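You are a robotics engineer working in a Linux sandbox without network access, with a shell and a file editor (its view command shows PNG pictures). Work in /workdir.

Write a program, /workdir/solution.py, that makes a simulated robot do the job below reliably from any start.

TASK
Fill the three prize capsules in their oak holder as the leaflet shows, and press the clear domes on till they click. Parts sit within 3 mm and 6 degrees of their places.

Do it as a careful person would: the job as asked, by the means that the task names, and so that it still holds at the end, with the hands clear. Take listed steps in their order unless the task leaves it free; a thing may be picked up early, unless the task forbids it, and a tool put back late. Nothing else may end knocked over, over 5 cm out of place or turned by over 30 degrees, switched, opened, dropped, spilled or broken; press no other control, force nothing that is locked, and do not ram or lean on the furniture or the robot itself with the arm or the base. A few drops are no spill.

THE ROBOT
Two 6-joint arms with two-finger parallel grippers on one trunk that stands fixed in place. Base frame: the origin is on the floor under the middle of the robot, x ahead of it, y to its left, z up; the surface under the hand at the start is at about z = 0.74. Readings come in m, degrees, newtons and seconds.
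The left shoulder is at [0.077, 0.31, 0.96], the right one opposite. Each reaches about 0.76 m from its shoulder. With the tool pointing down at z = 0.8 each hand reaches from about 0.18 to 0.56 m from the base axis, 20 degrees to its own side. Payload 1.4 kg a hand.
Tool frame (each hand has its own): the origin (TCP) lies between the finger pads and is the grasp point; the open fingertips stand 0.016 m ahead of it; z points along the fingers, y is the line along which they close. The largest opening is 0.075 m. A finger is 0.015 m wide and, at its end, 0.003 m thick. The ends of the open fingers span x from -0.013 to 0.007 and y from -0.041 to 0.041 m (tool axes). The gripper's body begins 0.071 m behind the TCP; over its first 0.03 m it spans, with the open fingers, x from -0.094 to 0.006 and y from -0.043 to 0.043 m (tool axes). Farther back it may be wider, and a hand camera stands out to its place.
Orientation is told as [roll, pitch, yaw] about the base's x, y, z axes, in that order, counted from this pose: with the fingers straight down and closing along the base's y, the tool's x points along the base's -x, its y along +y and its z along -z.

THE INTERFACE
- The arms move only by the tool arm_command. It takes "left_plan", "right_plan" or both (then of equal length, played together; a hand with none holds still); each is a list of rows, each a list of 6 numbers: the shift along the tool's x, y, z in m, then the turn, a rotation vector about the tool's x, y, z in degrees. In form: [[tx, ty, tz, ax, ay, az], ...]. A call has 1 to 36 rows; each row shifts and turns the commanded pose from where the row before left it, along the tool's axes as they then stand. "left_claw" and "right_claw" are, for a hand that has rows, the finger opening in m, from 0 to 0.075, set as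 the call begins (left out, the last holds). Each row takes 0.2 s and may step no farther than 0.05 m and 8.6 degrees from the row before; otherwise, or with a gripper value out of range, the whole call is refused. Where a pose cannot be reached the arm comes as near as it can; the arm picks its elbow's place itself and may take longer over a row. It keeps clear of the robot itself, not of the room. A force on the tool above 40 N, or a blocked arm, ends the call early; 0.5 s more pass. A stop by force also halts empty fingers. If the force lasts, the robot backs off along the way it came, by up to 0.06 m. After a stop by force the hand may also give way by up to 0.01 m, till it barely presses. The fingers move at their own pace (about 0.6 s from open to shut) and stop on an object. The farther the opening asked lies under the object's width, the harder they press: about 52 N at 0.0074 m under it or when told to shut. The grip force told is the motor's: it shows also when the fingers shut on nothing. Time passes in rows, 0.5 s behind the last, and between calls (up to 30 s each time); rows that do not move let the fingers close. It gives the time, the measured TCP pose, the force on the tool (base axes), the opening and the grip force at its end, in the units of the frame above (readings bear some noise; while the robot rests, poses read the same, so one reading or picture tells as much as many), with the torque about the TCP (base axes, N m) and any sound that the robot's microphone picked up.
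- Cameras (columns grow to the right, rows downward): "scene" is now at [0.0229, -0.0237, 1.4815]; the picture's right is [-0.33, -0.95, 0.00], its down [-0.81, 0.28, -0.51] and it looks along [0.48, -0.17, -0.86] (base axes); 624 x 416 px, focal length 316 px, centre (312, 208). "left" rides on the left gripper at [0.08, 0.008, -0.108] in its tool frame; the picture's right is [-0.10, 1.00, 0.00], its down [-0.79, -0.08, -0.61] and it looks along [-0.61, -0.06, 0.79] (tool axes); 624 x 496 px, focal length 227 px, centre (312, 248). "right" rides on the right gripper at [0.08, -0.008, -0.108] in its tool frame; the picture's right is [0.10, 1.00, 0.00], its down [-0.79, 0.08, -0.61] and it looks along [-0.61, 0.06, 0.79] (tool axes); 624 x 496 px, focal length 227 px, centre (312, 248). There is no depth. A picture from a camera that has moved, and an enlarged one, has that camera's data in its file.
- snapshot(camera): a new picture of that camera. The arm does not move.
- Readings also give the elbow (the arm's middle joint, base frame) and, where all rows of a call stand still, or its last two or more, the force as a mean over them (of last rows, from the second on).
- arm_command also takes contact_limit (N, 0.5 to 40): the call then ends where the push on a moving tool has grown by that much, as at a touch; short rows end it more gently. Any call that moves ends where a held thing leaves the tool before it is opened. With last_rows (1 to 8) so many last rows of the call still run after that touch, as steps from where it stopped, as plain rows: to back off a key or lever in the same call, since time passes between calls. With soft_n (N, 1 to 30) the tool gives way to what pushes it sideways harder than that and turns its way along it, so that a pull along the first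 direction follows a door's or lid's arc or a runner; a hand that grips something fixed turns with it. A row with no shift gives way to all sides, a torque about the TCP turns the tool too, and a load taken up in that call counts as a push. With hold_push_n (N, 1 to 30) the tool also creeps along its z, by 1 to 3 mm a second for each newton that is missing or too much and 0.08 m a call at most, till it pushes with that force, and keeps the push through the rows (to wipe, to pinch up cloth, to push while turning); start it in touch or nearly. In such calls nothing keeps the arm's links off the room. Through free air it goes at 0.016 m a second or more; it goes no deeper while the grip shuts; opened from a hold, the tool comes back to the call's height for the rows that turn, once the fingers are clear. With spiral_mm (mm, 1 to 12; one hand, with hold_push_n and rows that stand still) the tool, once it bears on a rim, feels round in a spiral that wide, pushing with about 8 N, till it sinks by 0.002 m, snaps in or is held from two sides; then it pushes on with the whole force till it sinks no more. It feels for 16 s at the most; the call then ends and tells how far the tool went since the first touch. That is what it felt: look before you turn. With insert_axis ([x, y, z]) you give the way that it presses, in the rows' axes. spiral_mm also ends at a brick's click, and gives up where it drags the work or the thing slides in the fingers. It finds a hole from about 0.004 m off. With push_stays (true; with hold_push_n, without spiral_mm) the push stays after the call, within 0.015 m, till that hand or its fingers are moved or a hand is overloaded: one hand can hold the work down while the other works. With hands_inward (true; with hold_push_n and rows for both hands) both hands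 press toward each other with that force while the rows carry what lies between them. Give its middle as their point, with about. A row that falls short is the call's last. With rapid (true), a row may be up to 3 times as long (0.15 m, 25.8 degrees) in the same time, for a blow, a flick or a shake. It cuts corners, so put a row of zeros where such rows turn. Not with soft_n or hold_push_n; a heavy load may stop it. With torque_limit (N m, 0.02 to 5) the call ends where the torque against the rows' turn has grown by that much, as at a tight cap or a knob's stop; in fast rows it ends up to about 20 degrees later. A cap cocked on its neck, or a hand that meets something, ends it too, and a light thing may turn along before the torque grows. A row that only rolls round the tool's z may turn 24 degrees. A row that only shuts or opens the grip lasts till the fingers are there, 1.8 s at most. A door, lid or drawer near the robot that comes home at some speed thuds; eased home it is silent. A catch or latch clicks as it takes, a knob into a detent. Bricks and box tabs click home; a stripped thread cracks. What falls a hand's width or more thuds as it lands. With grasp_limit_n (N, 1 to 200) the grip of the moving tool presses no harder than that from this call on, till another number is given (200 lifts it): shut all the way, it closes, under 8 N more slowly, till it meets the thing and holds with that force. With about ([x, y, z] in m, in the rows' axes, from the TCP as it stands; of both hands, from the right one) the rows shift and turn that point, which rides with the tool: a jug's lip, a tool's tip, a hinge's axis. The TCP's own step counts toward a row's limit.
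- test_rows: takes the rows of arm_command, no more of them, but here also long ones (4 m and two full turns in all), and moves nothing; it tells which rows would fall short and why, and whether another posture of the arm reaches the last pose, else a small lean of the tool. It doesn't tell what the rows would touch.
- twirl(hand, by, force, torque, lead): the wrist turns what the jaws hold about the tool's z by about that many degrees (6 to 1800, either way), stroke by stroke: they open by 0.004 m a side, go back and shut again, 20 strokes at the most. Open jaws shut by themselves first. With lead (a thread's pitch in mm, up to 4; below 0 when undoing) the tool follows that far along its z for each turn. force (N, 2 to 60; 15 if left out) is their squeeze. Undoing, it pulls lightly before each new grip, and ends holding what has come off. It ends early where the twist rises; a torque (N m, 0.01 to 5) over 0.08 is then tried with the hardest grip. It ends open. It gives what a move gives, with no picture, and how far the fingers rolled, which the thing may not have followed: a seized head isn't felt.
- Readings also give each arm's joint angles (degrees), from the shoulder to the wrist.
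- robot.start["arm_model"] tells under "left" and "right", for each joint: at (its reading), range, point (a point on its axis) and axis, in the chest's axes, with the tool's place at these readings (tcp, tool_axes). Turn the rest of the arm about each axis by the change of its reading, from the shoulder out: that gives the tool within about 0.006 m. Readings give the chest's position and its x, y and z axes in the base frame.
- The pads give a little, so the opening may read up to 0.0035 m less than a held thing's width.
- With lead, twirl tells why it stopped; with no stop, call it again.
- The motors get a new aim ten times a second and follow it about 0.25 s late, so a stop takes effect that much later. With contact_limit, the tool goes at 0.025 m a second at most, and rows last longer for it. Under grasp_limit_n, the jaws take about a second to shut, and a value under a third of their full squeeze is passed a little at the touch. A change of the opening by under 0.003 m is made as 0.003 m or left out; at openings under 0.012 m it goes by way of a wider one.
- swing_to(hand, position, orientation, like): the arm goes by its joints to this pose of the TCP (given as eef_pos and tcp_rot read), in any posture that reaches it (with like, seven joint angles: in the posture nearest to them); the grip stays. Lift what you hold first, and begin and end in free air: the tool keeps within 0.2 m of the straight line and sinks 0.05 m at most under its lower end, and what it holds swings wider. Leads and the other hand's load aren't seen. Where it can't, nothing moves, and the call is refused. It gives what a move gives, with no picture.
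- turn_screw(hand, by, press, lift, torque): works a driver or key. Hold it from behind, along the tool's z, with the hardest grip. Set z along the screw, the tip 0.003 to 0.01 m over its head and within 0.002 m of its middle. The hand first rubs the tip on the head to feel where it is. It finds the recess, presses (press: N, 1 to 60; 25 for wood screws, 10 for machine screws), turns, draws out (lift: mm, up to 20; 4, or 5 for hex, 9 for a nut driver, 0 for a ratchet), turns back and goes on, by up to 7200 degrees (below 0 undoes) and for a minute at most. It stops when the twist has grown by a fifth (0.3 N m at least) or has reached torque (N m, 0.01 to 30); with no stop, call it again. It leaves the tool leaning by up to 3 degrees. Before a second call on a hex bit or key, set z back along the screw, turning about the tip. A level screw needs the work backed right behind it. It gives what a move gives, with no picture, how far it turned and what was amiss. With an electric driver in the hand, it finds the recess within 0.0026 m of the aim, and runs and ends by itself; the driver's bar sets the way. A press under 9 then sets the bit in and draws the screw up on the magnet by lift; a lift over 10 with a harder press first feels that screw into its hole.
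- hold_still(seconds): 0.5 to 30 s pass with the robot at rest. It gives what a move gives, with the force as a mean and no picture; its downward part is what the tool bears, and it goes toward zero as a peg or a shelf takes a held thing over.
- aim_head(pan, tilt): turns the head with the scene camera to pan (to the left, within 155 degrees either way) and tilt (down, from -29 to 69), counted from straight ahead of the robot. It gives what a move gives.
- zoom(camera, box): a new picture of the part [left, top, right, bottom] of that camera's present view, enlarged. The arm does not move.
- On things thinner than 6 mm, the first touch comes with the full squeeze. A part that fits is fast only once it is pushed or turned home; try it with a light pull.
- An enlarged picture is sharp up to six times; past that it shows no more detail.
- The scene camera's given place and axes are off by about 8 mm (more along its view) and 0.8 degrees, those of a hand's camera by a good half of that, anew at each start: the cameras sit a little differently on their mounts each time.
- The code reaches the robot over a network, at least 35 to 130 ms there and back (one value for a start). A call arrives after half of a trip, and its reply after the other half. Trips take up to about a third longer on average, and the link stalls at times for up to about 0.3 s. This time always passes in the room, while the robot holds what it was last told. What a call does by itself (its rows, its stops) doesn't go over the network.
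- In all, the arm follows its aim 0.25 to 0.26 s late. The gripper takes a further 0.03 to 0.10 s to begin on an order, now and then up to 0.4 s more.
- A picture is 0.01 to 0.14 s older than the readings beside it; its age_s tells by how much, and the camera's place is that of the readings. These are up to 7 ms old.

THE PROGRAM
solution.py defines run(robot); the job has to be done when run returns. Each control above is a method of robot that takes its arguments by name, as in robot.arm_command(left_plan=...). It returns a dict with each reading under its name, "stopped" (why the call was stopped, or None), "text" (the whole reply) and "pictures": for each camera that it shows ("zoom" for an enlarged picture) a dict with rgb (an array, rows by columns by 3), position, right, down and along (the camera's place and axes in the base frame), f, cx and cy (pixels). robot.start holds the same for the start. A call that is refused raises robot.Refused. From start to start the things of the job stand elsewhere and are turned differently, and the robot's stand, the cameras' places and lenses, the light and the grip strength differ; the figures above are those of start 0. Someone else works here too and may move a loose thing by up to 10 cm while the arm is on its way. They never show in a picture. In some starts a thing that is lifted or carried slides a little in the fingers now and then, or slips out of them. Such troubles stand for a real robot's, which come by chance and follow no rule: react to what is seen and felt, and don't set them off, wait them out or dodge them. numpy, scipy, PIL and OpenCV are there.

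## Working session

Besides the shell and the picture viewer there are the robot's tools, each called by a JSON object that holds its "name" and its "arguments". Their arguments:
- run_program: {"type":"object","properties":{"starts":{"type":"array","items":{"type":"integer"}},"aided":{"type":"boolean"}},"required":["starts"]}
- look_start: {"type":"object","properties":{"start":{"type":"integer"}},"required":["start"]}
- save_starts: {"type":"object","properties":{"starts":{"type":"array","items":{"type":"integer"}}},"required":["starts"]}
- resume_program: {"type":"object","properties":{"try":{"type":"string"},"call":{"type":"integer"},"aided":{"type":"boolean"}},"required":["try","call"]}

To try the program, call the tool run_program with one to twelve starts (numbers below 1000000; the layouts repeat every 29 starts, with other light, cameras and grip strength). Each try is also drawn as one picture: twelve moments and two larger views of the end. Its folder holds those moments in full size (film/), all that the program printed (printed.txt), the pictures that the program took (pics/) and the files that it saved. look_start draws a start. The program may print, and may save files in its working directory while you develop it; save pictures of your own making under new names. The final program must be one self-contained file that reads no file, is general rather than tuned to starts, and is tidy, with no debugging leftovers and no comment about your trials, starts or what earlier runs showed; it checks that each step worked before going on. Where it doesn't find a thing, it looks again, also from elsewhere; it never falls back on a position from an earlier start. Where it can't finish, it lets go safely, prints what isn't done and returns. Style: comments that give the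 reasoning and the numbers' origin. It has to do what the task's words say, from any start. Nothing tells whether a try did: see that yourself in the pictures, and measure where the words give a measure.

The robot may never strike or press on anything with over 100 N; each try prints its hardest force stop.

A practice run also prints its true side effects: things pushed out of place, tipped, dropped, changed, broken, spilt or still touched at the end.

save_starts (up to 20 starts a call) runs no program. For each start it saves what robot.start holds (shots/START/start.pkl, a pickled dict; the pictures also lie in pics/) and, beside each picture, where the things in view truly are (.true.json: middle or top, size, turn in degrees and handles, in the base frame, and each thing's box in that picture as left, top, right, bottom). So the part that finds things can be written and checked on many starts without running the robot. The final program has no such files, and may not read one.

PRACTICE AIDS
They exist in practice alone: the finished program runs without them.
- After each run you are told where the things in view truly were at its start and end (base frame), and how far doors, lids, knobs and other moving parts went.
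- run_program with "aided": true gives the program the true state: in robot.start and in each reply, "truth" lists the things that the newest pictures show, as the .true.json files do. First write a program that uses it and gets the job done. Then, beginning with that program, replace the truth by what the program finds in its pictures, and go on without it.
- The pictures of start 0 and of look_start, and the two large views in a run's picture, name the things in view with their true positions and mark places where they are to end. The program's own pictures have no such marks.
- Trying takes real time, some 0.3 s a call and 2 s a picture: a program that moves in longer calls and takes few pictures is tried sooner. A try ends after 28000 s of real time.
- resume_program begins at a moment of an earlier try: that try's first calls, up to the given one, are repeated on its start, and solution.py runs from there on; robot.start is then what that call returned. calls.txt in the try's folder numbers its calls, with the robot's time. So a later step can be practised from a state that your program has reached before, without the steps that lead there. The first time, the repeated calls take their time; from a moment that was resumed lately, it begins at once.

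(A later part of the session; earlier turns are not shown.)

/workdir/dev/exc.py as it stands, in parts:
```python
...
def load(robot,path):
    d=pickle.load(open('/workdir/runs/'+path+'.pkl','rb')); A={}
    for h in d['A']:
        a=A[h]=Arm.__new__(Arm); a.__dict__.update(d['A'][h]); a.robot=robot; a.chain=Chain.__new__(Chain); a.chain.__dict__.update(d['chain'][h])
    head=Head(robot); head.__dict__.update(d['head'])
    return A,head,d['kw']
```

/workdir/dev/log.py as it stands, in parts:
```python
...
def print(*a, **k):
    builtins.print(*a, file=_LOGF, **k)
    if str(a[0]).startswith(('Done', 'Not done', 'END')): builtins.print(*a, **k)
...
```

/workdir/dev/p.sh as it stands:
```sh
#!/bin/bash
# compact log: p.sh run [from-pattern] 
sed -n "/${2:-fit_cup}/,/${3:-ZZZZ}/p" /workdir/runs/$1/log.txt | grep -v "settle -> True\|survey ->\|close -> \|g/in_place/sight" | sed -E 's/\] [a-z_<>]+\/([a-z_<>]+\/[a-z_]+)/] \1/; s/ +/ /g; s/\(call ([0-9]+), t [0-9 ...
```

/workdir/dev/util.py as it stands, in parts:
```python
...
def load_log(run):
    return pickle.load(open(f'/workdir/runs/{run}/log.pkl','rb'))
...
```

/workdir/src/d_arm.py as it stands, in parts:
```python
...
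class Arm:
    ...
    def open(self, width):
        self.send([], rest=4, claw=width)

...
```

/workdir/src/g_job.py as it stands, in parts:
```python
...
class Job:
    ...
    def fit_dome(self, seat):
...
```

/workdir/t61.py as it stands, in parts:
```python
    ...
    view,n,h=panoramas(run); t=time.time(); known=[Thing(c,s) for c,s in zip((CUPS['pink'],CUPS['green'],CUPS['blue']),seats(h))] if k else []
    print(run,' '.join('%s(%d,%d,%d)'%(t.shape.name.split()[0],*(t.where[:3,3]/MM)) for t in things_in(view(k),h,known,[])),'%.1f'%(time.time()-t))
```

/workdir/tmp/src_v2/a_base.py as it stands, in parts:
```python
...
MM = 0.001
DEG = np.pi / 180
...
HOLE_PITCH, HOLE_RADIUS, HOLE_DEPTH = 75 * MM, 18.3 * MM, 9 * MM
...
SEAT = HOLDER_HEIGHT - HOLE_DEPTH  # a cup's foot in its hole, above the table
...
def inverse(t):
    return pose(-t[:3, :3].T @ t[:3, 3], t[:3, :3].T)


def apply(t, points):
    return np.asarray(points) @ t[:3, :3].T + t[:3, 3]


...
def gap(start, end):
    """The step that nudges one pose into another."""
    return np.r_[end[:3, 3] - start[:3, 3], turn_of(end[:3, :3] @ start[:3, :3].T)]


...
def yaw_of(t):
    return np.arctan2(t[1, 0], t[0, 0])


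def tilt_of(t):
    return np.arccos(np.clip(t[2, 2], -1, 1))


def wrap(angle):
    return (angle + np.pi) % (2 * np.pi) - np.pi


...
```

```bash
cd /workdir && ls runs | tail -15 && dev/p.sh 043_start21 "fit_cup blue" "fit_charm" | head -90
```

```text
039_start23
040_start23
041_start23
042_start11
042_start12
042_start13
042_start14
042_start6
042_start7
043_start15
043_start16
043_start18
043_start20
043_start21
043_start6
achieve == fit_cup blue cup #117
 in_place -> False TRUTH [0.46, 0.019, 0.765] yaw -60 tilt 0 cup TRUTH [0.46, 0.019, 0.765] yaw -60 tilt 0
carry blue cup at [330.2 -37.2 740. ] put_cup right cost 1.0 lean 20 goal [456.4 -67.4] yaw -14 #120
 [33] hover/sight blue cup sup 0.77 vis 1.00 off [1. 1.9 0.2 0.1 0.1 0. ] at [331.2 -35.3 740.2] yaw 0.0
 [34] held/in_hand blue cup sup 0.89 vis 0.92 off [-0.8 0.3 0.4 0.6 0.5 -0. ] at [-0.8 0.3 0.4] yaw -44.2
 [35] held/in_hand blue cup sup 0.90 vis 0.92 off [-0.7 0.3 0.4 0.6 10.5 -0. ] at [-0.7 0.3 0.4] yaw -44.3
 [36] held/in_hand blue cup sup 0.89 vis 0.92 off [-0.7 0.3 0.4 0.6 -9.5 -0. ] at [-0.7 0.3 0.4] yaw -44.2
 [37] put_cup/see_holder holder sup 0.86 vis 0.77 off [ 0.8 -1. -1. -0. -0.2 -0. ] at [457.7 6.6 739. ] yaw -0.4
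 [38] put_cup/in_hand blue cup sup 0.86 vis 0.92 off [-0.8 0.3 0.4 0.6 0.6 0. ] at [-0.8 0.3 0.4] yaw -44.2
 [39] put_cup/in_hand blue cup sup 0.87 vis 0.92 off [-0.8 0.3 0.4 0.6 10.6 0. ] at [-0.8 0.3 0.4] yaw -44.3
 [40] put_cup/in_hand blue cup sup 0.86 vis 0.92 off [-0.9 0.3 0.4 0.6 -9.4 0. ] at [-0.9 0.3 0.4] yaw -44.2
 [41] put_cup/sight holder sup 0.73 vis 0.45 off [ 0.9 -0.6 -1.3 0. -0.4 -0. ] at [457.9 7.1 738.7] yaw -0.4
 settle -> False n 4 miss [-1.9 -0.9 -9.1 -0. 0.1 0. ] F [-1.3, 0.0, 1.2]
 [42] put_cup/in_hand blue cup sup 0.89 vis 0.92 off [-1. 0.1 0.6 0.3 0.2 -0. ] at [-1. 0.1 0.6] yaw -44.2
 [43] put_cup/in_hand blue cup sup 0.90 vis 0.93 off [-1. 0.1 0.7 0.4 10.1 -0. ] at [-1. 0.1 0.7] yaw -44.3
 [44] put_cup/in_hand blue cup sup 0.88 vis 0.92 off [-1. 0.1 0.6 0.3 -9.8 0. ] at [-1. 0.1 0.6] yaw -44.2
 [45] put_cup/sight holder sup 0.81 vis 0.31 off [ 0.7 0.9 -1.1 -0.1 -0.4 -0. ] at [457.7 8.5 738.9] yaw -0.4
 settle -> False n 4 miss [-0.6 0.1 -8.8 -0.1 0.2 0.1] F [-2.2, -1.3, 4.4]
 [46] put_cup/in_hand blue cup sup 0.90 vis 0.93 off [-1. 0. 0.7 0.2 -0.1 0. ] at [-1. 0. 0.7] yaw -44.2
 [47] put_cup/sight holder sup 0.83 vis 0.30 off [ 0.5 1.1 -0.8 -0.1 -0.5 -0. ] at [457.4 8.8 739.2] yaw -0.4
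 settle -> False n 3 miss [-0.4 -0.4 -8.4 -0. 0.1 0. ] F [-0.6, -2.4, 4.2]
 [48] held/in_hand blue cup sup 0.85 vis 0.92 off [ 0.1 0. 0.3 -0. -1.7 -0. ] at [0.1 0. 0.3] yaw -44.2
 [49] held/in_hand blue cup sup 0.86 vis 0.92 off [-0.2 0. 0.8 0.1 8. -0. ] at [-0.2 0. 0.8] yaw -44.3
 [50] held/in_hand blue cup sup 0.86 vis 0.92 off [ 0.1 0.1 0.3 0. -11.6 0. ] at [0.1 0.1 0.3] yaw -44.2
Trying again: the blue cup doesn't go into its hole
 in_place -> False TRUTH [0.46, 0.019, 0.765] yaw -60 tilt 0 cup TRUTH [0.46, 0.019, 0.765] yaw -60 tilt 0
carry blue cup at [318.8 29.2 740. ] put_cup right cost 0.9 lean 20 goal [456.4 -67.4] yaw -21 #191
 [52] hover/sight blue cup sup 0.77 vis 1.00 off [ 0.1 1.9 0.8 0. 0.1 -0. ] at [318.9 31.1 740.8] yaw -0.0
 [53] held/in_hand blue cup sup 0.87 vis 0.91 off [-0.5 0.2 1.8 0.4 0.7 -0. ] at [-0.5 0.2 1.8] yaw -51.9
 [54] held/in_hand blue cup sup 0.87 vis 0.91 off [-0.5 0.3 1.9 0.5 10.5 -0. ] at [-0.5 0.3 1.9] yaw -51.9
 [55] held/in_hand blue cup sup 0.86 vis 0.91 off [-0.5 0.2 1.8 0.3 -9.3 -0. ] at [-0.5 0.2 1.8] yaw -51.8
 [56] put_cup/see_holder holder sup 0.81 vis 0.77 off [ 0.3 -0.9 -0.7 -0. -0. -0.1] at [457.2 6.8 739.3] yaw -0.5
 [57] put_cup/in_hand blue cup sup 0.88 vis 0.91 off [-0.4 0.2 1.7 0.3 0.8 0. ] at [-0.4 0.2 1.7] yaw -51.9
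 [58] put_cup/in_hand blue cup sup 0.89 vis 0.91 off [-0.4 0.2 1.7 0.3 10.8 0. ] at [-0.4 0.2 1.7] yaw -51.9
 [59] put_cup/in_hand blue cup sup 0.89 vis 0.91 off [-0.5 0.2 1.7 0.3 -9.2 0. ] at [-0.5 0.2 1.7] yaw -51.8
 [60] put_cup/sight holder sup 0.74 vis 0.44 off [ 0.8 -0.6 -1.3 -0.1 -0.3 -0.1] at [457.7 7. 738.7] yaw -0.5
 settle -> False n 4 miss [-6.1 -2.4 -8.2 0.2 0.1 -0.1] F [-0.4, -0.6, 1.7]
 [61] put_cup/in_hand blue cup sup 0.88 vis 0.91 off [-0.6 0.1 2.1 0.3 0.6 -0. ] at [-0.6 0.1 2.1] yaw -51.9
 [62] put_cup/in_hand blue cup sup 0.43 vis 0.97 off [-6. -0.8 4.9 0. 0.8 -0. ] at [-6. -0.8 4.9] yaw -52.2
 [63] put_cup/in_hand blue cup sup 0.52 vis 0.91 off [ 9.8 0.4 -1.9 -1. -0.5 0. ] at [ 9.8 0.4 -1.9] yaw -52.3
 [64] put_cup/sight holder sup 0.82 vis 0.32 off [ 0.9 0.6 -1. -0.1 -0.4 -0. ] at [457.8 8.3 739. ] yaw -0.4
 settle -> False n 4 miss [-0.3 0.1 -7.9 0. 0.1 0. ] F [-2.2, -1.1, 0.8]
 [65] put_cup/in_hand blue cup sup 0.86 vis 0.91 off [-0.7 0.1 2.2 0.2 0.6 0. ] at [-0.7 0.1 2.2] yaw -51.9
 [66] put_cup/in_hand blue cup sup 0.41 vis 0.94 off [ 0.1 0.1 -2.4 0.6 3.1 0. ] at [ 0.1 0.1 -2.4] yaw -52.1
 [67] put_cup/in_hand blue cup sup 0.87 vis 0.91 off [-0.7 0.1 2.2 0.2 -9.4 0. ] at [-0.7 0.1 2.2] yaw -51.8
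 [68] put_cup/sight holder sup 0.83 vis 0.31 off [ 0.3 1.3 -0.8 -0.2 -0.4 0. ] at [457.2 9. 739.2] yaw -0.4
 settle -> False n 4 miss [-0.6 -1.3 -8. -0.1 0.1 0.1] F [-1.7, -0.9, 1.7]
 [69] held/in_hand blue cup sup 0.91 vis 0.91 off [ 0.1 0.2 1.8 0.3 -0. -0. ] at [0.1 0.2 1.8] yaw -51.8
Trying again: the blue cup doesn't go into its hole
 in_place -> False TRUTH [0.46, 0.019, 0.765] yaw -60 tilt 0 cup TRUTH [0.46, 0.019, 0.765] yaw -60 tilt 0
carry blue cup at [321.6 27. 740. ] put_cup right cost 0.9 lean 20 goal [456.4 -67.4] yaw -21 #264
 [71] hover/sight blue cup sup 0.77 vis 1.00 off [-1.3 3.2 0.7 -0. 0.1 -0. ] at [320.3 30.2 740.7] yaw -0.0
 [72] held/in_hand blue cup sup 0.88 vis 0.94 off [-1.3 0.3 -3.9 0.5 2.2 -0. ] at [-1.3 0.3 -3.9] yaw -51.4
 [73] held/in_hand blue cup sup 0.88 vis 0.94 off [-1.3 0.3 -3.8 0.5 12.2 -0. ] at [-1.3 0.3 -3.8] yaw -51.4
 [74] held/in_hand blue cup sup 0.88 vis 0.94 off [-1.3 0.3 -3.9 0.5 -7.8 0. ] at [-1.3 0.3 -3.9] yaw -51.3
 [75] put_cup/see_holder holder sup 0.84 vis 0.73 off [ 0.1 -0.2 -0.4 0. 0. 0. ] at [457. 7.4 739.6] yaw -0.4
 [76] put_cup/in_hand blue cup sup 0.86 vis 0.94 off [-1.3 0.4 -3.9 0.6 2.3 -0. ] at [-1.3 0.4 -3.9] yaw -51.4
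 [77] put_cup/in_hand blue cup sup 0.85 vis 0.94 off [-1.4 0.3 -3.8 0.5 12.3 -0. ] at [-1.4 0.3 -3.8] yaw -51.4
 [78] put_cup/in_hand blue cup sup 0.86 vis 0.94 off [-1.3 0.4 -3.9 0.6 -7.7 -0. ] at [-1.3 0.4 -3.9] yaw -51.3
 [79] put_cup/sight holder sup 0.80 vis 0.42 off [ 0.9 -0.2 -1.2 -0. -0.4 -0.1] at [457.8 7.4 738.8] yaw -0.5
 in_place -> True TRUTH [0.461, -0.055, 0.765] yaw 196 tilt 0 cup TRUTH [0.461, -0.055, 0.765] yaw 196 tilt 0
achieve == fit_charm star pink cup #293
```

```bash
cd /workdir && cat t55.py; cat dev/ex13.py; cat dev/show.py; python3 t55.py 043_start21 043_start6 043_start15 | grep -v top_view | tail -60
```

```text
exec(open('dev/util.py').read())
for run in sys.argv[1:]:
    L=load_log(run); last={}
    print(run)
    for i,e in enumerate(L):
        for t in e['truth'] or []:
            if 0.758<t['centre'][2]<0.79 and ('charm' in t['name'] or 'capsule cup' in t['name']):
                k=t['name'].split()[1]+(' %.2f'%t['centre'][1] if 'cup' in t['name'] else '')
                val=(np.array(t['centre'])*1000).round().astype(int).tolist()+[int(t['yaw']+90),t['tilt']]
                if 'charm' in t['name'] and k in last and np.abs(np.subtract(val,last[k])).max()>0: print('  ',i,e['call'],e['who'],k,last[k],'->',val)
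                last[k]=val

def rub(self, way, relax):
    self.nod(-5 * MM)
    for _ in range(3):
        if self.force[2] < 1.3:
            self.bear(2)
    end = self.tool[:3, 3] + way * (1 + 1.2 * MM / np.linalg.norm(way))
    for _ in range(12):
        miss = (end - self.tool[:3, 3]) * [1, 1, 0]
        if np.linalg.norm(miss) < 0.4 * MM or miss @ way < 0:
            break
        self.line(shifted(self.tool, 0.85 * miss), pace=2 * MM)
    self.bear(relax); z = self.tool[2, 3]
    for k in range(4):
        if self.tool[2, 3] < z + 2 * MM: self.nod(10 * MM)
def run(robot):
    np.set_printoptions(linewidth=200, suppress=True, precision=1)
    side = min(('left', 'right'), key=lambda s: robot.start[s + '_eef_pos'][2])
    robot.start['pictures'] = dict(robot.start.get('pictures') or {}, **{side: robot.snapshot(camera=side)['pictures'][side]})
    arm = Arm(robot, side); T0 = arm.tool; rng = np.random.default_rng(0); H = turn(UP * heading_of(T0))
    def at():
        r = robot.zoom(camera=side, box=[162, 60, 462, 298])
        return [(np.array(t['centre']) - [.51, -.005, .76]) * [1, 1, 0] for t in r['truth'] if 'flower' in t['name']][0]
    p0 = p = at()
    for relax in (1.3, 0.6, 0, -0.7):
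        E = []
        for k in range(8):
            a = k * 135 * DEG; aim = 2 * MM * H @ np.r_[np.cos(a), np.sin(a), 0]
            T = shifted(T0, p - p0 - UP * 2 * MM); arm.line(shifted(T, UP * 12 * MM)); lower(arm, T, 10 * MM, 1 * MM, floor=0)
            way = aim - p; rub(arm, way, relax); arm.line(shifted(arm.tool, UP * 8 * MM)); p = at(); E.append((p - aim) @ H / MM)
            print(relax, (way @ H)[:2] / MM, E[-1][:2], end=' | ')
        print('\n', relax, 'mean', np.mean(E, 0), 'sd', np.std(E, 0))
# usage: show.py run idx... [-c cols] [-k scale] [-r (raw too)]
exec(open('/workdir/dev/util.py').read())
a=sys.argv[1:]; opt=lambda f,d:(type(d)(a.pop(a.index(f)+1)),a.remove(f))[0] if f in a else d
cols=opt('-c',3);k=opt('-k',0.8);raw=opt('-r',0); crop=opt('-p',0)
ims=[];lab=[];cache={}
for x in a:
    if '_' in x: run=x; L=load_log(run); continue
    e=L[int(x)]; v,sh,f=entry(e); cr=(f.where[:3,3]+UP*sh.height/2,crop) if crop else None
    if raw: ims.append(overlay(v,[],k,cr)); lab.append('')
    ims.append(overlay(v,[(sh,f.where)],k,cr)); lab.append(f"{run[:3]} {x} {e['who'].split('/')[-2:]} {f.support:.2f}")
sheet(ims,cols,labels=lab)
043_start21
   177 737 reach_for/hover/see_holder star [462, 94, 760, 0, 0] -> [463, 93, 760, -1, 0]
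   178 763 reach_for/hover/sight star [463, 93, 760, -1, 0] -> [464, 95, 760, 1, 0]
   187 793 reach_for/hover/see_holder heart [461, 18, 760, 1, 0] -> [460, 18, 760, 2, 0]
   188 820 reach_for/hover/sight heart [460, 18, 760, 2, 0] -> [461, 19, 760, 2, 0]
043_start6
   144 603 reach_for/hover/sight star [461, 145, 760, 0, 0] -> [460, 144, 760, -3, 0]
   154 667 reach_for/hover/sight heart [460, 69, 760, -1, 0] -> [459, 68, 760, 0, 0]
   163 696 reach_for/hover/see_holder flower [461, -5, 760, 0, 0] -> [461, -5, 760, 2, 0]
043_start15
   120 508 reach_for/hover/sight star [510, 94, 760, 0, 0] -> [510, 95, 760, 0, 0]
   139 603 reach_for/hover/see_holder flower [510, -54, 760, 0, 0] -> [511, -54, 760, -1, 0]
```

```bash
cd /workdir && cat dev/util.py | head -60; cat > t65.py <<'E'
exec(open('dev/util.py').read())
L=load_log('043_start21')
print(L[41]['truth'][:3])
print([t['name'] for t in L[41]['truth']])
E
python3 t65.py; python3 dev/show.py 043_start21 41 45 47 60 68 79 -c 3 -k 0.8
```

```text
import sys,glob,pickle,json,time
from PIL import Image
for _f in sorted(glob.glob('/workdir/src/[a-z]_*.py')): exec(compile(open(_f).read(),_f,'exec'))
np.set_printoptions(linewidth=200,suppress=True,precision=2)
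def overlay(view,items,k=1,crop=None):
    im=cv2.resize(np.clip(255*(view.rgb/255)**.75,0,255).astype(np.uint8),None,fx=k,fy=k,interpolation=cv2.INTER_CUBIC)
    for it in items:
        shape,where=it[:2]; pts=visible_edges(view.behind(it[2]) if len(it)>2 and len(it[2]) else view,shape,where,count=70)[0]
        P=apply(where,pts)
        if hasattr(shape,'loop'): P=np.vstack([P,apply(where,shape.loop+ring(2*MM,0,0,8))])
        for u in view.project(P): cv2.circle(im,(int((u[0]*k-.5)*16),int((u[1]*k-.5)*16)),14,(0,255,255) if len(it)<4 else it[3],-1,cv2.LINE_AA,4)
    if crop is not None:
        c=view.project(crop[0])*k; im=cv2.getRectSubPix(im,(crop[1],crop[1]),(float(c[0]),float(c[1])))
    return im
def sheet(ims,cols,name='/workdir/tmp/m.png',labels=None):
    h=max(i.shape[0] for i in ims);w=max(i.shape[1] for i in ims); W=np.zeros((h*((len(ims)+cols-1)//cols),w*cols,3),np.uint8)
    for i,m in enumerate(ims):
        m=m.copy()
        if labels: cv2.putText(m,str(labels[i]),(3,13),0,.45,(255,255,0),1,cv2.LINE_AA)
        W[h*(i//cols):h*(i//cols)+m.shape[0],w*(i%cols):w*(i%cols)+m.shape[1]]=m
    Image.fromarray(W).save(name)
def grey_gains(rgb):
    m=np.median(rgb.reshape(-1,3),0); return m.mean()/m
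from scipy.spatial import cKDTree
U=np.array([MM]*3+[DEG]*3)
def refine(build,x,sx,obs,rounds=5,reach=2.5,verbose=True):
    """obs: list of [view,pose,blockers,prior pose,sigma]; joint shape fit, poses marginalised"""
    x=np.array(x,float);x0=x.copy();sx=np.array(sx,float)
    for it in range(rounds):
        sh=build(x); Hs=np.diag(sx**-2.);g=(x0-x)/sx**2; sup=[];rms=[]
        alts=[build(x+.05*np.eye(len(x))[i]*np.minimum(sx,1)) for i in range(len(x))]
        for o in obs:
            v,w,bl,pr,sg=o; v=v.behind(bl); f=fit(v,sh,pr,sg,.0008,start=w); o[1]=w=f.where; sup.append(f.support)
            pts,n,_,_=visible_edges(v,sh,w); W=apply(w,pts); u=v.project(W); rc=max(reach,.0005*v.scale(w[:3,3]))
            off,sl=slopes(v.tone,u,n,rc); m,stv=peaks(off,np.linalg.norm(sl,axis=2),rc)
            wt=(stv>.12)/(1+(m/(.3*rc))**2)**2/(.5*rc)**2; rms.append(np.sqrt((wt*m*m).sum()/wt.sum()))
            Jp=np.array([((v.project(apply(nudged(w,1e-5*e),pts))-u)*n).sum(1)/1e-5 for e in np.eye(6)]).T
            def dist(s2):
                p2,n2,_=edges_of(v,s2,w,900); u2=v.project(apply(w,p2)); d,i=cKDTree(np.c_[u2,3*n2]).query(np.c_[u,3*n]); return np.clip(((u2[i]-u)*n2[i]).sum(1),-1.5,1.5)*(d<2)
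            d0=dist(sh); Jx=np.array([(dist(a)-d0)/(.05*min(sx[i],1)) for i,a in enumerate(alts)]).T
            A=Jp.T@(Jp*wt[:,None])+np.diag(sg**-2.); B=Jp.T@(Jx*wt[:,None]); b=Jp.T@(wt*m)+gap(w,pr)/sg**2
            Hs+=Jx.T@(Jx*wt[:,None])-B.T@np.linalg.solve(A,B); g+=Jx.T@(wt*m)-B.T@np.linalg.solve(A,b)
        x=x+np.linalg.solve(Hs,g)
        if verbose: print(it,x,'sup',np.mean(sup).round(3),'rms',np.mean(rms).round(3))
    print('sd',np.sqrt(np.diag(np.linalg.inv(Hs))), 'sups',np.round(sup,2))
    return x

def plot(series,title='',w=300,h=220):
    im=np.full((h,w,3),255,np.uint8); X=np.concatenate([s[0] for s in series]);Y=np.concatenate([s[1] for s in series])
    x0,x1,y0,y1=X.min(),X.max()+1e-9,Y.min(),Y.max()+1e-9
    cols=[(0,0,200),(200,0,0),(0,140,0),(0,0,0),(200,120,0)]
    for s,c in zip(series,cols):
        P=np.c_[10+(np.array(s[0])-x0)/(x1-x0)*(w-20),h-20-(np.array(s[1])-y0)/(y1-y0)*(h-45)]
        if len(s)<3: cv2.polylines(im,[np.int32(P*16)],False,c,1,cv2.LINE_AA,4)
        for p in P: cv2.circle(im,(int(p[0]),int(p[1])),2,c,-1)
    cv2.putText(im,f'{title}',(3,12),0,.4,(0,0,0),1,cv2.LINE_AA); cv2.putText(im,f'x {x0:.2f}..{x1:.2f} y {y0:.2f}..{y1:.2f}',(3,h-4),0,.4,(0,0,0),1,cv2.LINE_AA)
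    return im

def load_log(run):
    return pickle.load(open(f'/workdir/runs/{run}/log.pkl','rb'))
[{'name': 'capsule cup', 'centre': [0.459, 0.095, 0.765], 'size': [0.044, 0.044, 0.028], 'yaw': -9.0, 'tilt': 0, 'foot_top_z': [0.751, 0.779]}, {'name': 'puffy star charm', 'centre': [0.505, -0.24, 0.746], 'size': [0.023, 0.022, 0.012], 'yaw': -14.0, 'tilt': 0, 'foot_top_z': [0.74, 0.752]}, {'name': 'capsule cup', 'centre': [0.46, 0.019, 0.765], 'size': [0.044, 0.044, 0.028], 'yaw': -150.0, 'tilt': 0, 'foot_top_z': [0.751, 0.779]}]
['capsule cup', 'puffy star charm', 'capsule cup', 'puffy heart charm', 'capsule cup', 'puffy flower charm', 'capsule dome', 'capsule dome', 'capsule dome', 'puffy butterfly charm', 'gumball bead', 'gumball bead', 'gumball bead', 'bead rest', 'capsule leaflet', 'catch cup']
```

View /workdir/tmp/m.png

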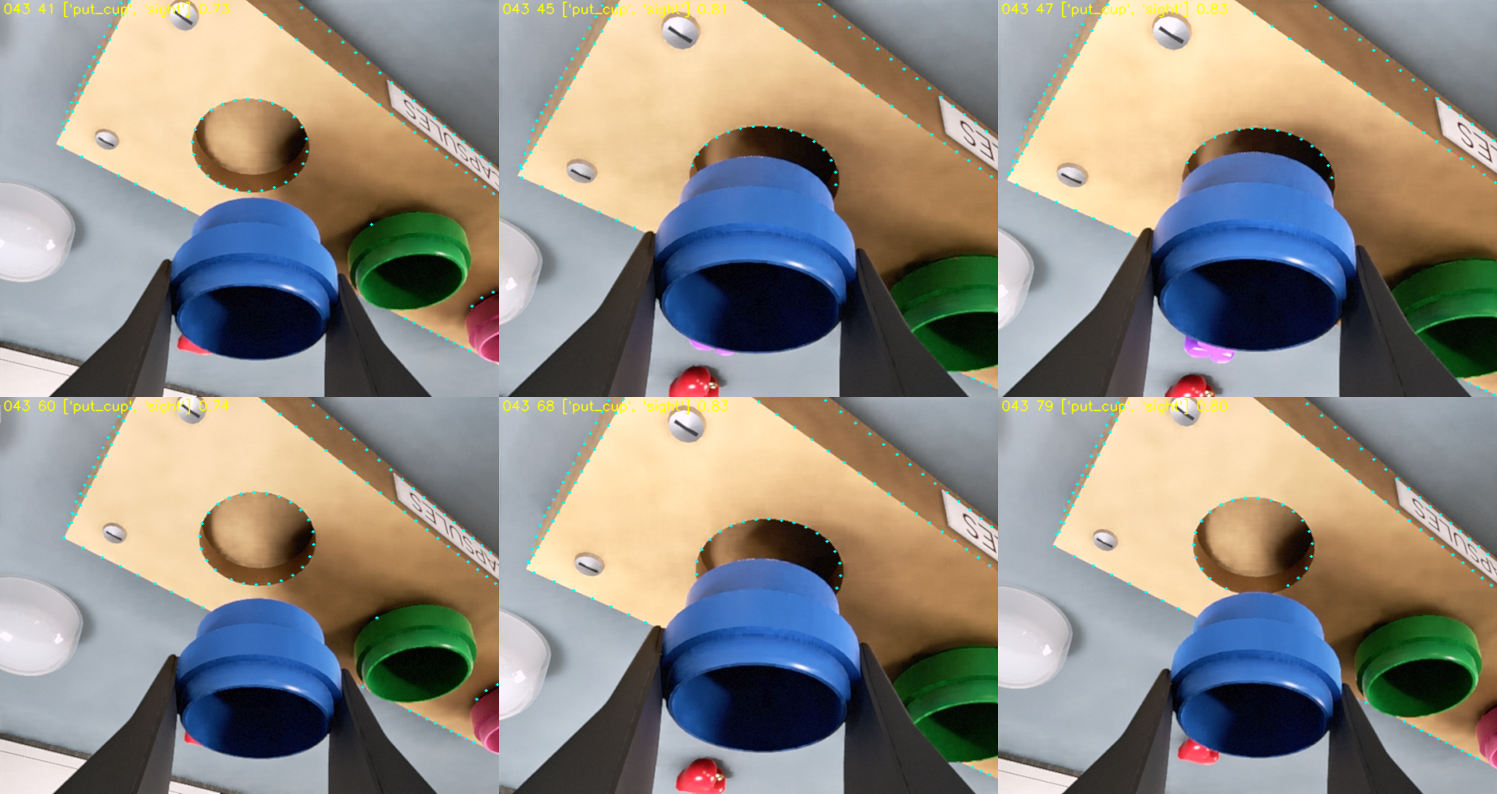

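```bash
cd /workdir && sed -n 60,100p dev/util.py; cat > t65.py <<'E'
exec(open('dev/util.py').read())
for run in sys.argv[1:]:
    L=load_log(run); print(run)
    for i,e in enumerate(L):
        if e['who'].endswith('put_cup/sight'):
            ins=[x for x in L[max(i-3,0):i] if x['who'].endswith('put_cup/in_hand') and x['call']==e['call']]
            if not ins: continue
            c=ins[0]
            # camera in frame coordinates -> cup in world
            cupw=e['camera']@inverse(c['camera'])@c['fit'][0]
            H=e['fit'][0]
            mid=apply(cupw,[0,0,.014])
            S=[apply(H,[0,k*HOLE_PITCH,SEAT+.014]) for k in (1,0,-1)]; k=np.argmin([np.linalg.norm((s-mid)[:2]) for s in S])
            T=[t for t in e['truth'] if t['name']=='capsule cup' and t['centre'][2]>0.772]
            if not T: continue
            t=T[0]; hx=0.46 if H[0,3]<0.485 else 0.51; hy=round((H[1,3]+0.01)/0.02)*0.02
            hy=min((0.02,0.07,-0.03,0.0,0.05,-0.05),key=lambda y:abs(y-H[1,3]-.008))
            true=np.array(t['centre'])-[hx,hy+(1-k)*.075,.765]
            print('  ',i,c['shape'][6:11],'est',(mid-S[k])/MM,'true',true/MM,'err',(mid-S[k]-true)/MM,'tilt',t['tilt'],'est tilt %.1f'%(tilt_of(cupw)/DEG), 'H',H[:2,3]/MM)
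E
python3 t65.py 043_start21 043_start6 043_start15 043_start20
```

```text
    return pickle.load(open(f'/workdir/runs/{run}/log.pkl','rb'))
def entry(e):
    pic=dict(e['pic']); pic['rgb']=cv2.imdecode(pic['rgb'],1)
    v=View(pic,e['camera'],e['gains']).behind(e['blockers'])
    return v,(eval(e['shape']) if e['shape']!='fingertips' else None),Fit(*e['fit'])
043_start21
   21 pink' est [ 4.11 -1.59 41.9 ] true [ 4. -2. 42.] err [ 0.11  0.41 -0.1 ] tilt 0 est tilt 0.2 H [456.66   7.67]
   30 green est [ 3.4  -2.18 50.61] true [ 4. -2. 50.] err [-0.6  -0.18  0.61] tilt 1 est tilt 1.1 H [456.89   7.15]
   41 blue' est [-1.46  2.46 46.09] true [-1.  2. 45.] err [-0.46  0.46  1.09] tilt 1 est tilt 0.6 H [457.86   7.06]
   45 blue' est [-3.14 -3.71 21.99] true [-2. -3. 21.] err [-1.14 -0.71  0.99] tilt 0 est tilt 1.0 H [457.66   8.53]
   47 blue' est [-3.28 -2.65 19.51] true [-2. -2. 18.] err [-1.28 -0.65  1.51] tilt 1 est tilt 1.6 H [457.4    8.78]
   60 blue' est [ 0.33  2.76 47.43] true [ 1.  3. 46.] err [-0.67 -0.24  1.43] tilt 1 est tilt 0.5 H [457.69   6.99]
   64 blue' est [-3.09 -3.89 27.41] true [-2. -4. 26.] err [-1.09  0.11  1.41] tilt 0 est tilt 1.2 H [457.82   8.26]
   68 blue' est [-2.21 -3.02 23.8 ] true [-1. -3. 22.] err [-1.21 -0.02  1.8 ] tilt 1 est tilt 1.5 H [457.22   8.96]
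   79 blue' est [-0.5   2.56 43.03] true [ 0.  3. 42.] err [-0.5  -0.44  1.03] tilt 1 est tilt 1.8 H [457.82   7.45]
043_start6
   25 pink' est [ 4.94  1.5  43.26] true [ 5.  1. 43.] err [-0.06  0.5   0.26] tilt 1 est tilt 0.4 H [459.26  71.27]
   36 green est [ 0.78  1.74 42.52] true [ 2.  0. 41.] err [-1.22  1.74  1.52] tilt 0 est tilt 0.3 H [460.7   69.62]
   40 green est [-3.07  1.48 29.25] true [-2.  0. 28.] err [-1.07  1.48  1.25] tilt 1 est tilt 1.6 H [461.08  69.52]
   47 blue' est [ 4.62 -2.42 48.02] true [ 3. -1. 50.] err [ 1.62 -1.42 -1.98] tilt 1 est tilt 1.1 H [458.04  71.55]
043_start15
   25 pink' est [ 4.16  2.96 40.73] true [  5. -27.  40.] err [-0.84 29.96  0.73] tilt 1 est tilt 0.6 H [509.24  35.99]
   32 green est [ 1.41 -4.54 50.81] true [  2. -35.  50.] err [-0.59 30.46  0.81] tilt 1 est tilt 1.0 H [510.99  36.54]
   39 blue' est [ 1.66  0.42 40.29] true [  1. -29.  42.] err [ 0.66 29.42 -1.71] tilt 0 est tilt 0.4 H [507.55  36.2 ]
043_start20
   21 pink' est [-0.47  1.89 42.68] true [ 0. 52. 42.] err [ -0.47 -50.11   0.68] tilt 0 est tilt 0.8 H [463.75 133.96]
   32 green est [-3.61  0.79 43.19] true [-3. 50. 42.] err [ -0.61 -49.21   1.19] tilt 1 est tilt 0.8 H [464.42 132.81]
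   39 blue' est [ 0.82 -6.48 42.41] true [-1. 44. 44.] err [  1.82 -50.48  -1.59] tilt 1 est tilt 0.6 H [461.8  135.95]
```

```bash
cd /workdir && cat > t66.py <<'E'
exec(open('dev/util.py').read())
import re
for run in sys.argv[1:]:
    try: L=load_log(run)
    except Exception: continue
    txt=open(f'runs/{run}/log.txt').read()
    calls=[int(m) for m in re.findall(r'== fit_dome.*call (\d+)',txt)]
    if not calls: continue
    print(run)
    for name in ('star','heart','flower'):
        seq=[]
        for e in L:
            if e['call']<calls[0]-5: continue
            T=e['truth'] or []
            c=[t for t in T if name in t['name']]
            if not c: continue
            c=c[0]; cups=[t for t in T if t['name']=='capsule cup' and abs(t['centre'][1]-c['centre'][1])<.02]
            d=[t for t in T if t['name']=='capsule dome' and np.linalg.norm(np.subtract(t['centre'],c['centre'])[:2])<.005 and t['centre'][2]<.79]
            if not cups: continue
            v=('%d,%d,%d'%(round(c['centre'][0]*1e3),round(c['centre'][1]*1e3),round(c['yaw']+90)), '%d,%d,%d'%(round(cups[0]['centre'][0]*1e3),round(cups[0]['centre'][1]*1e3),round(cups[0]['yaw'])), d and round(d[0]['centre'][2]*1e3) or '-')
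            if not seq or seq[-1]!=v: seq.append(v)
        print('  ',name.ljust(6),' | '.join('%s c%s d%s'%v for v in seq))
E
python3 t66.py $(ls runs | grep -E "^04[23]|^038")
```

```text
038_start17
   star   511,96,0 c511,95,-46 d- | 512,95,-1 c511,95,-46 d788 | 511,95,0 c510,94,-46 d787
   heart  510,19,0 c509,19,105 d- | 510,19,0 c509,19,105 d788 | 510,19,0 c510,20,105 d787
   flower 511,-52,0 c510,-54,-96 d- | 511,-52,0 c510,-54,-96 d788
038_start23
   star   510,145,1 c510,144,-90 d- | 510,145,1 c510,144,-90 d788 | 510,144,1 c510,144,-90 d787
   heart  511,68,0 c510,69,-177 d- | 510,68,0 c510,69,-177 d788 | 511,68,0 c511,69,-178 d787
   flower 509,-5,1 c509,-6,128 d- | 509,-5,0 c509,-6,128 d788
038_start8
   star   512,44,0 c511,44,-165 d- | 512,43,0 c509,45,-165 d788 | 512,43,0 c510,45,-164 d787
   heart  510,-29,1 c511,-30,95 d- | 510,-29,1 c511,-30,95 d788 | 510,-29,1 c510,-30,95 d787
   flower 510,-104,1 c510,-105,-52 d- | 511,-104,0 c509,-105,-52 d788
038_start9
   star   460,94,2 c460,95,-18 d- | 460,94,3 c459,95,-18 d788 | 461,95,3 c460,95,-18 d787
   heart  460,19,1 c460,19,-50 d- | 461,19,1 c460,19,-50 d788 | 460,19,1 c460,19,-50 d787
   flower 460,-54,1 c459,-54,1 d- | 460,-55,1 c460,-54,1 d788
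042_start11
   star   461,-3,3 c461,-4,-155 d- | 462,-3,3 c461,-4,-155 d788 | 461,-4,3 c461,-5,-154 d787
   heart  460,-81,-2 c459,-79,-89 d- | 460,-81,-2 c459,-79,-89 d788 | 460,-81,-1 c459,-80,-89 d787
   flower 458,-154,0 c460,-154,-129 d- | 458,-154,0 c460,-154,-129 d788
042_start12
   star   461,144,0 c460,145,121 d- | 461,144,0 c460,145,121 d788 | 460,143,1 c459,145,122 d787
   heart  461,70,1 c461,69,126 d- | 461,71,1 c460,69,126 d788 | 461,71,1 c461,69,125 d787
   flower 459,-3,1 c459,-5,83 d- | 459,-3,1 c459,-5,83 d788
042_start13
   star   462,45,0 c460,44,-51 d- | 462,45,0 c460,44,-51 d788 | 462,45,1 c460,45,-50 d787
   heart  461,-30,1 c460,-29,87 d- | 461,-30,1 c460,-29,87 d788 | 461,-30,1 c460,-29,87 d787
   flower 459,-105,0 c460,-105,112 d- | 459,-105,0 c460,-105,112 d788
042_start14
   star   463,-5,0 c461,-6,-70 d- | 464,-6,0 c461,-6,-70 d788 | 464,-5,1 c460,-5,-70 d787
   heart  458,-79,0 c460,-79,153 d- | 458,-79,0 c460,-79,153 d788 | 457,-80,0 c459,-80,154 d787
   flower 460,-156,2 c461,-156,86 d- | 460,-156,2 c460,-156,86 d788
042_start7
   star   461,45,0 c460,44,-32 d- | 460,45,0 c459,44,-32 d788 | 462,45,1 c460,44,-31 d787
   heart  460,-31,2 c460,-29,39 d- | 460,-31,2 c460,-29,39 d788 | 459,-31,-2 c460,-30,36 d787
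   flower 459,-104,-1 c460,-104,20 d- | 459,-104,-1 c460,-104,20 d788
043_start15
   star   510,94,0 c510,94,-58 d- | 510,94,0 c510,94,-58 d788 | 510,95,0 c509,95,-58 d787
   heart  511,20,1 c510,21,-166 d- | 511,20,1 c510,20,-166 d788 | 511,20,1 c510,20,-166 d787
   flower 510,-54,0 c510,-54,-69 d- | 511,-54,-1 c510,-54,-69 d788
043_start16
   star   460,94,-1 c460,94,22 d- | 460,94,-1 c459,94,22 d788 | 460,94,-1 c460,94,22 d787
   heart  460,20,0 c460,19,-142 d- | 460,21,-1 c460,19,-142 d788 | 460,21,-1 c460,19,-142 d787
   flower 459,-56,0 c460,-56,147 d- | 459,-56,0 c460,-56,147 d788
043_start18
   star   460,96,0 c460,95,53 d- | 460,96,0 c459,95,53 d788 | 461,95,0 c460,94,53 d787
   heart  459,20,-1 c459,20,-143 d- | 459,20,0 c459,20,-143 d788 | 459,20,-1 c459,20,-144 d787
   flower 461,-54,1 c461,-55,47 d- | 461,-54,0 c461,-55,46 d788
043_start20
   star   462,195,1 c459,195,146 d- | 462,194,1 c459,195,146 d788 | 461,193,2 c459,194,148 d787
   heart  460,120,-1 c461,120,-77 d- | 460,119,-1 c461,120,-77 d788 | 459,119,-1 c460,120,-77 d787
   flower 460,46,0 c460,45,-46 d- | 460,46,0 c460,45,-46 d788
043_start21
   star   462,94,0 c461,95,-42 d- | 463,93,-1 c460,94,-41 d788 | 464,95,1 c460,95,-39 d787
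   heart  461,18,1 c460,19,141 d- | 460,18,2 c460,19,141 d788 | 461,19,2 c460,19,141 d787
   flower 460,-53,0 c460,-54,-137 d- | 460,-53,0 c460,-54,-137 d788
043_start6
   star   461,145,0 c459,145,152 d- | 461,145,0 c459,145,152 d788 | 460,144,-3 c459,144,149 d787
   heart  460,69,-1 c460,71,-8 d- | 460,69,-1 c460,70,-9 d788 | 459,68,0 c459,69,-7 d787
   flower 461,-5,0 c460,-6,-152 d- | 461,-5,2 c460,-6,-150 d788
```

```bash
cd /workdir && ls start0/pics shots | head -50; python3 - <<'E'
import json,glob
f=sorted(glob.glob('/workdir/shots/0/pics/*scene*.true.json'))
print(f)
d=json.load(open(f[0]))
print(type(d))
for t in (d if isinstance(d,list) else d.get('things',d)): print(t)
E
```

```text
shots:
0
1
10
11
12
13
14
15
16
17
18
19
2
20
21
22
23
24
25
26
27
28
3
4
5
6
7
8
9

start0/pics:
000_left.json
000_left.png
000_right.json
000_right.png
000_scene.json
000_scene.png
['/workdir/shots/0/pics/000_scene.true.json']
<class 'dict'>
{'name': 'capsule cup', 'centre': [0.637, 0.135, 0.754], 'size': [0.044, 0.044, 0.028], 'yaw': -1.0, 'tilt': 0, 'foot_top_z': [0.74, 0.768], 'box': [183, 174, 200, 190]}
{'name': 'puffy star charm', 'centre': [0.46, -0.048, 0.746], 'size': [0.023, 0.022, 0.012], 'yaw': -119.0, 'tilt': 0, 'foot_top_z': [0.74, 0.752], 'box': [266, 211, 274, 220]}
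{'name': 'capsule cup', 'centre': [0.448, 0.219, 0.754], 'size': [0.044, 0.044, 0.028], 'yaw': 127.0, 'tilt': 0, 'foot_top_z': [0.74, 0.768], 'box': [159, 239, 178, 257]}
{'name': 'puffy heart charm', 'centre': [0.39, 0.09, 0.746], 'size': [0.023, 0.023, 0.012], 'yaw': 45.0, 'tilt': 0, 'foot_top_z': [0.74, 0.752], 'box': [219, 250, 228, 259]}
{'name': 'capsule cup', 'centre': [0.554, 0.163, 0.754], 'size': [0.044, 0.044, 0.028], 'yaw': -105.0, 'tilt': 0, 'foot_top_z': [0.74, 0.768], 'box': [177, 200, 194, 216]}
{'name': 'puffy flower charm', 'centre': [0.524, 0.231, 0.746], 'size': [0.023, 0.023, 0.012], 'yaw': -58.0, 'tilt': 0, 'foot_top_z': [0.74, 0.752], 'box': [159, 221, 168, 230]}
{'name': 'capsule dome', 'centre': [0.516, -0.4, 0.754], 'size': [0.044, 0.044, 0.028], 'yaw': -139.0, 'tilt': 0, 'foot_top_z': [0.74, 0.768], 'box': [371, 158, 387, 173]}
{'name': 'capsule dome', 'centre': [0.659, -0.34, 0.754], 'size': [0.044, 0.044, 0.028], 'yaw': -102.0, 'tilt': 0, 'foot_top_z': [0.74, 0.768]}
{'name': 'capsule dome', 'centre': [0.326, -0.2, 0.754], 'size': [0.044, 0.044, 0.028], 'yaw': -52.0, 'tilt': 0, 'foot_top_z': [0.74, 0.768], 'box': [332, 232, 349, 250]}
{'name': 'gumball bead', 'centre': [0.475, 0.445, 0.764], 'size': [0.02, 0.02, 0.02], 'yaw': -90.0, 'tilt': 0, 'foot_top_z': [0.754, 0.774], 'box': [67, 261, 77, 269]}
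{'name': 'gumball bead', 'centre': [0.475, 0.495, 0.764], 'size': [0.02, 0.02, 0.02], 'yaw': -90.0, 'tilt': 0, 'foot_top_z': [0.754, 0.774], 'box': [44, 267, 55, 276]}
{'name': 'gumball bead', 'centre': [0.475, 0.395, 0.764], 'size': [0.02, 0.02, 0.02], 'yaw': -90.0, 'tilt': 0, 'foot_top_z': [0.754, 0.774], 'box': [89, 255, 99, 263]}
{'name': 'bead rest', 'centre': [0.475, 0.445, 0.747], 'size': [0.15, 0.05, 0.015], 'yaw': -90.0, 'tilt': 0, 'foot_top_z': [0.74, 0.755], 'box': [42, 249, 109, 287]}
{'name': 'dispenser tube', 'centre': [0.555, 0.345, 0.781], 'size': [0.04, 0.04, 0.082], 'yaw': -90.0, 'tilt': 0, 'foot_top_z': [0.74, 0.822], 'box': [94, 208, 124, 234]}
{'name': 'dispenser lid', 'centre': [0.555, 0.42, 0.746], 'size': [0.042, 0.042, 0.013], 'yaw': -90.0, 'tilt': 0, 'foot_top_z': [0.74, 0.753], 'box': [78, 229, 98, 245]}
{'name': 'catch cup', 'centre': [0.555, 0.495, 0.749], 'size': [0.044, 0.044, 0.019], 'yaw': -90.0, 'tilt': 0, 'foot_top_z': [0.74, 0.759], 'box': [44, 236, 67, 254]}
```

View /workdir/start0/pics/000_scene.png

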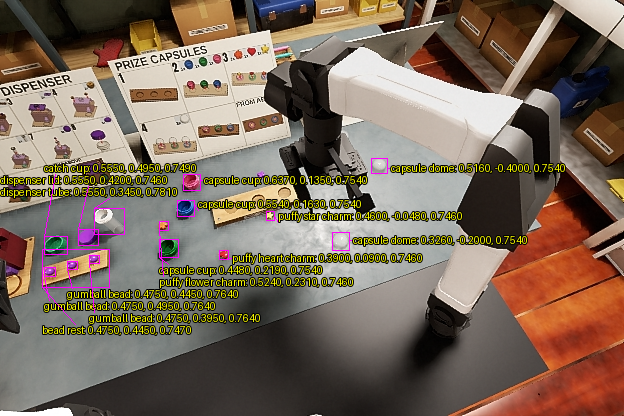

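```bash
cd /workdir && cat > t67.py <<'E'
exec(open('dev/util.py').read())
import re,collections
R=collections.defaultdict(list)
for run in sys.argv[1:]:
    try: L=load_log(run)
    except Exception: continue
    for i,e in enumerate(L):
        if e['who']!='x/charm_in': continue
        name=e['shape'][8:-2]; T=e['truth']; c=[t for t in T if name in t['name']]
        if not c: continue
        c=c[0]; cups=[t for t in T if t['name']=='capsule cup' and abs(t['centre'][1]-c['centre'][1])<.02]
        if not cups or c['tilt']>3: continue
        yaw=(c['yaw']+90)*DEG
        true=(np.array(c['centre'])-cups[0]['centre'])[:2]/MM-(1.15 if name=='star' else 0)*np.array([np.cos(yaw),np.sin(yaw)])
        est=gap(e['cup'],e['fit'][0])[:2]/MM
        cam='head' if e['camera'][2,3]>1.2 else 'hand'
        d=e['camera'][:3,3]-e['cup'][:3,3]; u=d[:2]/np.linalg.norm(d[:2]); err=est-true
        R[cam,name].append([*err,err@u,err@[-u[1],u[0]],err@[np.cos(yaw),np.sin(yaw)],np.degrees(np.arctan2(np.linalg.norm(d[:2]),d[2])),wrap(yaw_of(e['fit'][0])-yaw)/DEG,np.linalg.norm(true), err@true/max(np.linalg.norm(true),1e-3)])
print('dx dy toward-cam across along-loop slant dyaw |true| radial')
for k in sorted(R):
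    a=np.array(R[k]); a=a[(np.hypot(a[:,0],a[:,1])<3)&(abs(a[:,6])<20)]; print(k,len(a),len(R[k]),'\n   mean',a.mean(0),'\n   sd  ',a.std(0))
E
python3 t67.py $(ls runs | grep -E "^04[23]|^038")
```

```text
dx dy toward-cam across along-loop slant dyaw |true| radial
('hand', 'flower') 78 78 
   mean [-0.   -0.85 -0.38  0.64  0.05 10.46 -0.07  1.95 -0.36] 
   sd   [0.61 0.51 0.73 0.51 0.44 5.58 0.78 1.11 0.73]
('hand', 'heart') 46 46 
   mean [ 0.07  0.01 -0.14 -0.07  0.03 10.6  -0.11  1.69 -0.35] 
   sd   [0.5  0.44 0.5  0.42 0.47 5.88 0.95 1.04 0.38]
('hand', 'star') 53 53 
   mean [ 0.09 -0.14 -0.04 -0.01  0.11 12.83  0.01  1.78 -0.3 ] 
   sd   [0.47 0.49 0.41 0.57 0.48 3.76 0.57 0.88 0.44]
('head', 'flower') 10 15 
   mean [ 0.31 -1.14 -0.39  1.05  0.3  31.74 -0.04  1.37 -0.87] 
   sd   [0.33 0.39 0.4  0.47 0.33 1.19 0.61 0.49 0.59]
('head', 'heart') 15 15 
   mean [ 0.13  0.16 -0.11 -0.16  0.13 31.65 -0.31  1.29 -0.46] 
   sd   [0.43 0.47 0.42 0.48 0.43 1.3  0.48 0.64 0.31]
('head', 'star') 14 15 
   mean [ 0.36 -0.33 -0.28  0.37  0.35 32.21  0.03  1.22 -0.48] 
   sd   [0.44 0.37 0.5  0.32 0.44 1.44 0.53 0.4  0.3 ]
```

```bash
cd /workdir && cat t57.py; grep -n "survey ->" runs/043_start20/log.txt | head -30; grep -n "Trying" runs/043_start20/log.txt
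```

```text
exec(open('dev/util.py').read())
def pic(f):
    j=json.load(open(f[:-4]+'.json')); return dict(j,rgb=np.array(Image.open(f).convert('RGB')))
def panoramas(run):
    """(view, holder) of each survey of a run"""
    L=load_log(run); e=[x for x in L if x['shape']=='HOLDER'][0]; found=e['fit'][0]
    holder=upright([*found[:2,3],TABLE],yaw_of(found)); cam=holder@inverse(found)@e['camera']
    fs=sorted(glob.glob(f'runs/{run}/pics/*zoom.json'),key=lambda f:int(f.split('/')[-1].split('_')[0])); J=[json.load(open(f)) for f in fs]; out=[]
    for a,b,fa,fb in zip(J,J[1:],fs,fs[1:]):
        if a['position'][2]>1.3 and b['position'][2]>1.3 and abs(a['f']-b['f'])<5 and a['cx']>550 and b['cx']<70 and abs(a['cy']-b['cy'])<3:
            out.append((fa[:-5]+'.png',fb[:-5]+'.png'))
    def view(k):
        P=[pic(f) for f in out[k]]; return View(stitched(P),cam,white_balance(P[0]))
    return view,len(out),holder
if __name__=='__main__':
    view,n,h=panoramas('030_start8'); v=view(0); ims=[]
    for score,where in round_finds(v.behind(placed(HOLDER,h))):
        foot = v.on_level(v.project(where[:3, 3] + UP * 12 * MM), TABLE + 76 * MM) - UP * 76 * MM
        ts,tube=search(v,TUBE,upright(foot),8*MM,1*MM); print('%.2f %.2f'%(score,ts),where[:2,3],tube[:2,3])
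        if where[1,3]>.3 and where[0,3]<.7: ims+= [overlay(v,[],4,(tube[:3,3]+UP*.04,380)),overlay(v,[(TUBE,tube)],4,(tube[:3,3]+UP*.04,380))]
    view,n,h=panoramas('030_start23'); print(n); v=view(7); p=np.array([.542,.139,.746])
    ims+=[overlay(v,[],4,(p,380))]
    print([(round(s,2),w[:3,3]) for s,w in coloured_finds(v.behind(placed(HOLDER,h)),CHARMS['flower'],h)])
    lk=v.likeness(CHARMS['flower']); c=v.project(p); ims.append(cv2.resize(np.dstack([cv2.getRectSubPix(np.uint8(lk*255),(95,95),tuple(map(float,c)))]*3),None,fx=4,fy=4,interpolation=0))
    sheet(ims,4)
4:   survey -> pink(472,288) blue(375,78) green(393,243) star(563,199) heart(513,345) flower(621,364) dome(555,-125) dome(628,215) dome(549,-4) tube(504,509) dome(493,463)
12:   survey -> pink(472,288) blue(375,78) green(392,243) star(563,200) heart(513,345) flower(621,365) dome(555,-125) dome(628,215) dome(549,-4) tube(504,509) dome(495,461)
20:   survey -> pink(472,288) blue(375,78) green(393,244) star(563,200) heart(513,345) flower(621,365) dome(555,-125) dome(628,215) dome(549,-4) tube(504,508) dome(496,462)
33:   survey -> pink(472,288) blue(375,78) green(393,244) star(563,200) heart(513,345) flower(621,365) dome(555,-125) dome(628,215) dome(549,-4) tube(504,509) dome(495,462)
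50:   survey -> blue(375,78) green(392,243) star(563,200) heart(513,345) flower(621,364) dome(555,-125) dome(628,215) dome(549,-4) tube(504,509) dome(494,462)
71:   survey -> blue(375,78) star(563,199) heart(513,345) flower(621,364) dome(555,-125) dome(628,215) dome(549,-4) tube(504,509) dome(494,462)
89:   survey -> star(563,199) heart(513,345) flower(621,365) dome(554,-125) dome(628,215) dome(549,-4) tube(504,508) dome(493,462)
135:   survey -> heart(513,345) flower(621,365) dome(555,-125) dome(628,215) dome(549,-4) tube(504,509) dome(495,461)
197:   survey -> flower(621,364) dome(555,-125) dome(628,215) dome(549,-4) tube(504,509) dome(494,464)
235:   survey -> dome(555,-125) dome(628,215) dome(549,-4) tube(504,509) dome(494,462)
240:   survey -> dome(555,-125) dome(628,215) dome(549,-4) tube(504,509) dome(494,462)
245:   survey -> dome(555,-125) dome(628,215) dome(549,-4) tube(504,509)
263:   survey -> dome(555,-125) dome(549,-4) tube(504,508)
274:   survey -> dome(555,-125) dome(549,-4) tube(504,509)
292:   survey -> dome(555,-125) tube(504,509)
303:   survey -> dome(555,-125) tube(504,509)
321:   survey -> tube(504,509)
164:Trying again: the green cup doesn't show in its hole
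238:Trying again: the dome isn't where the head saw it
243:Trying again: the dome isn't where the head saw it
```

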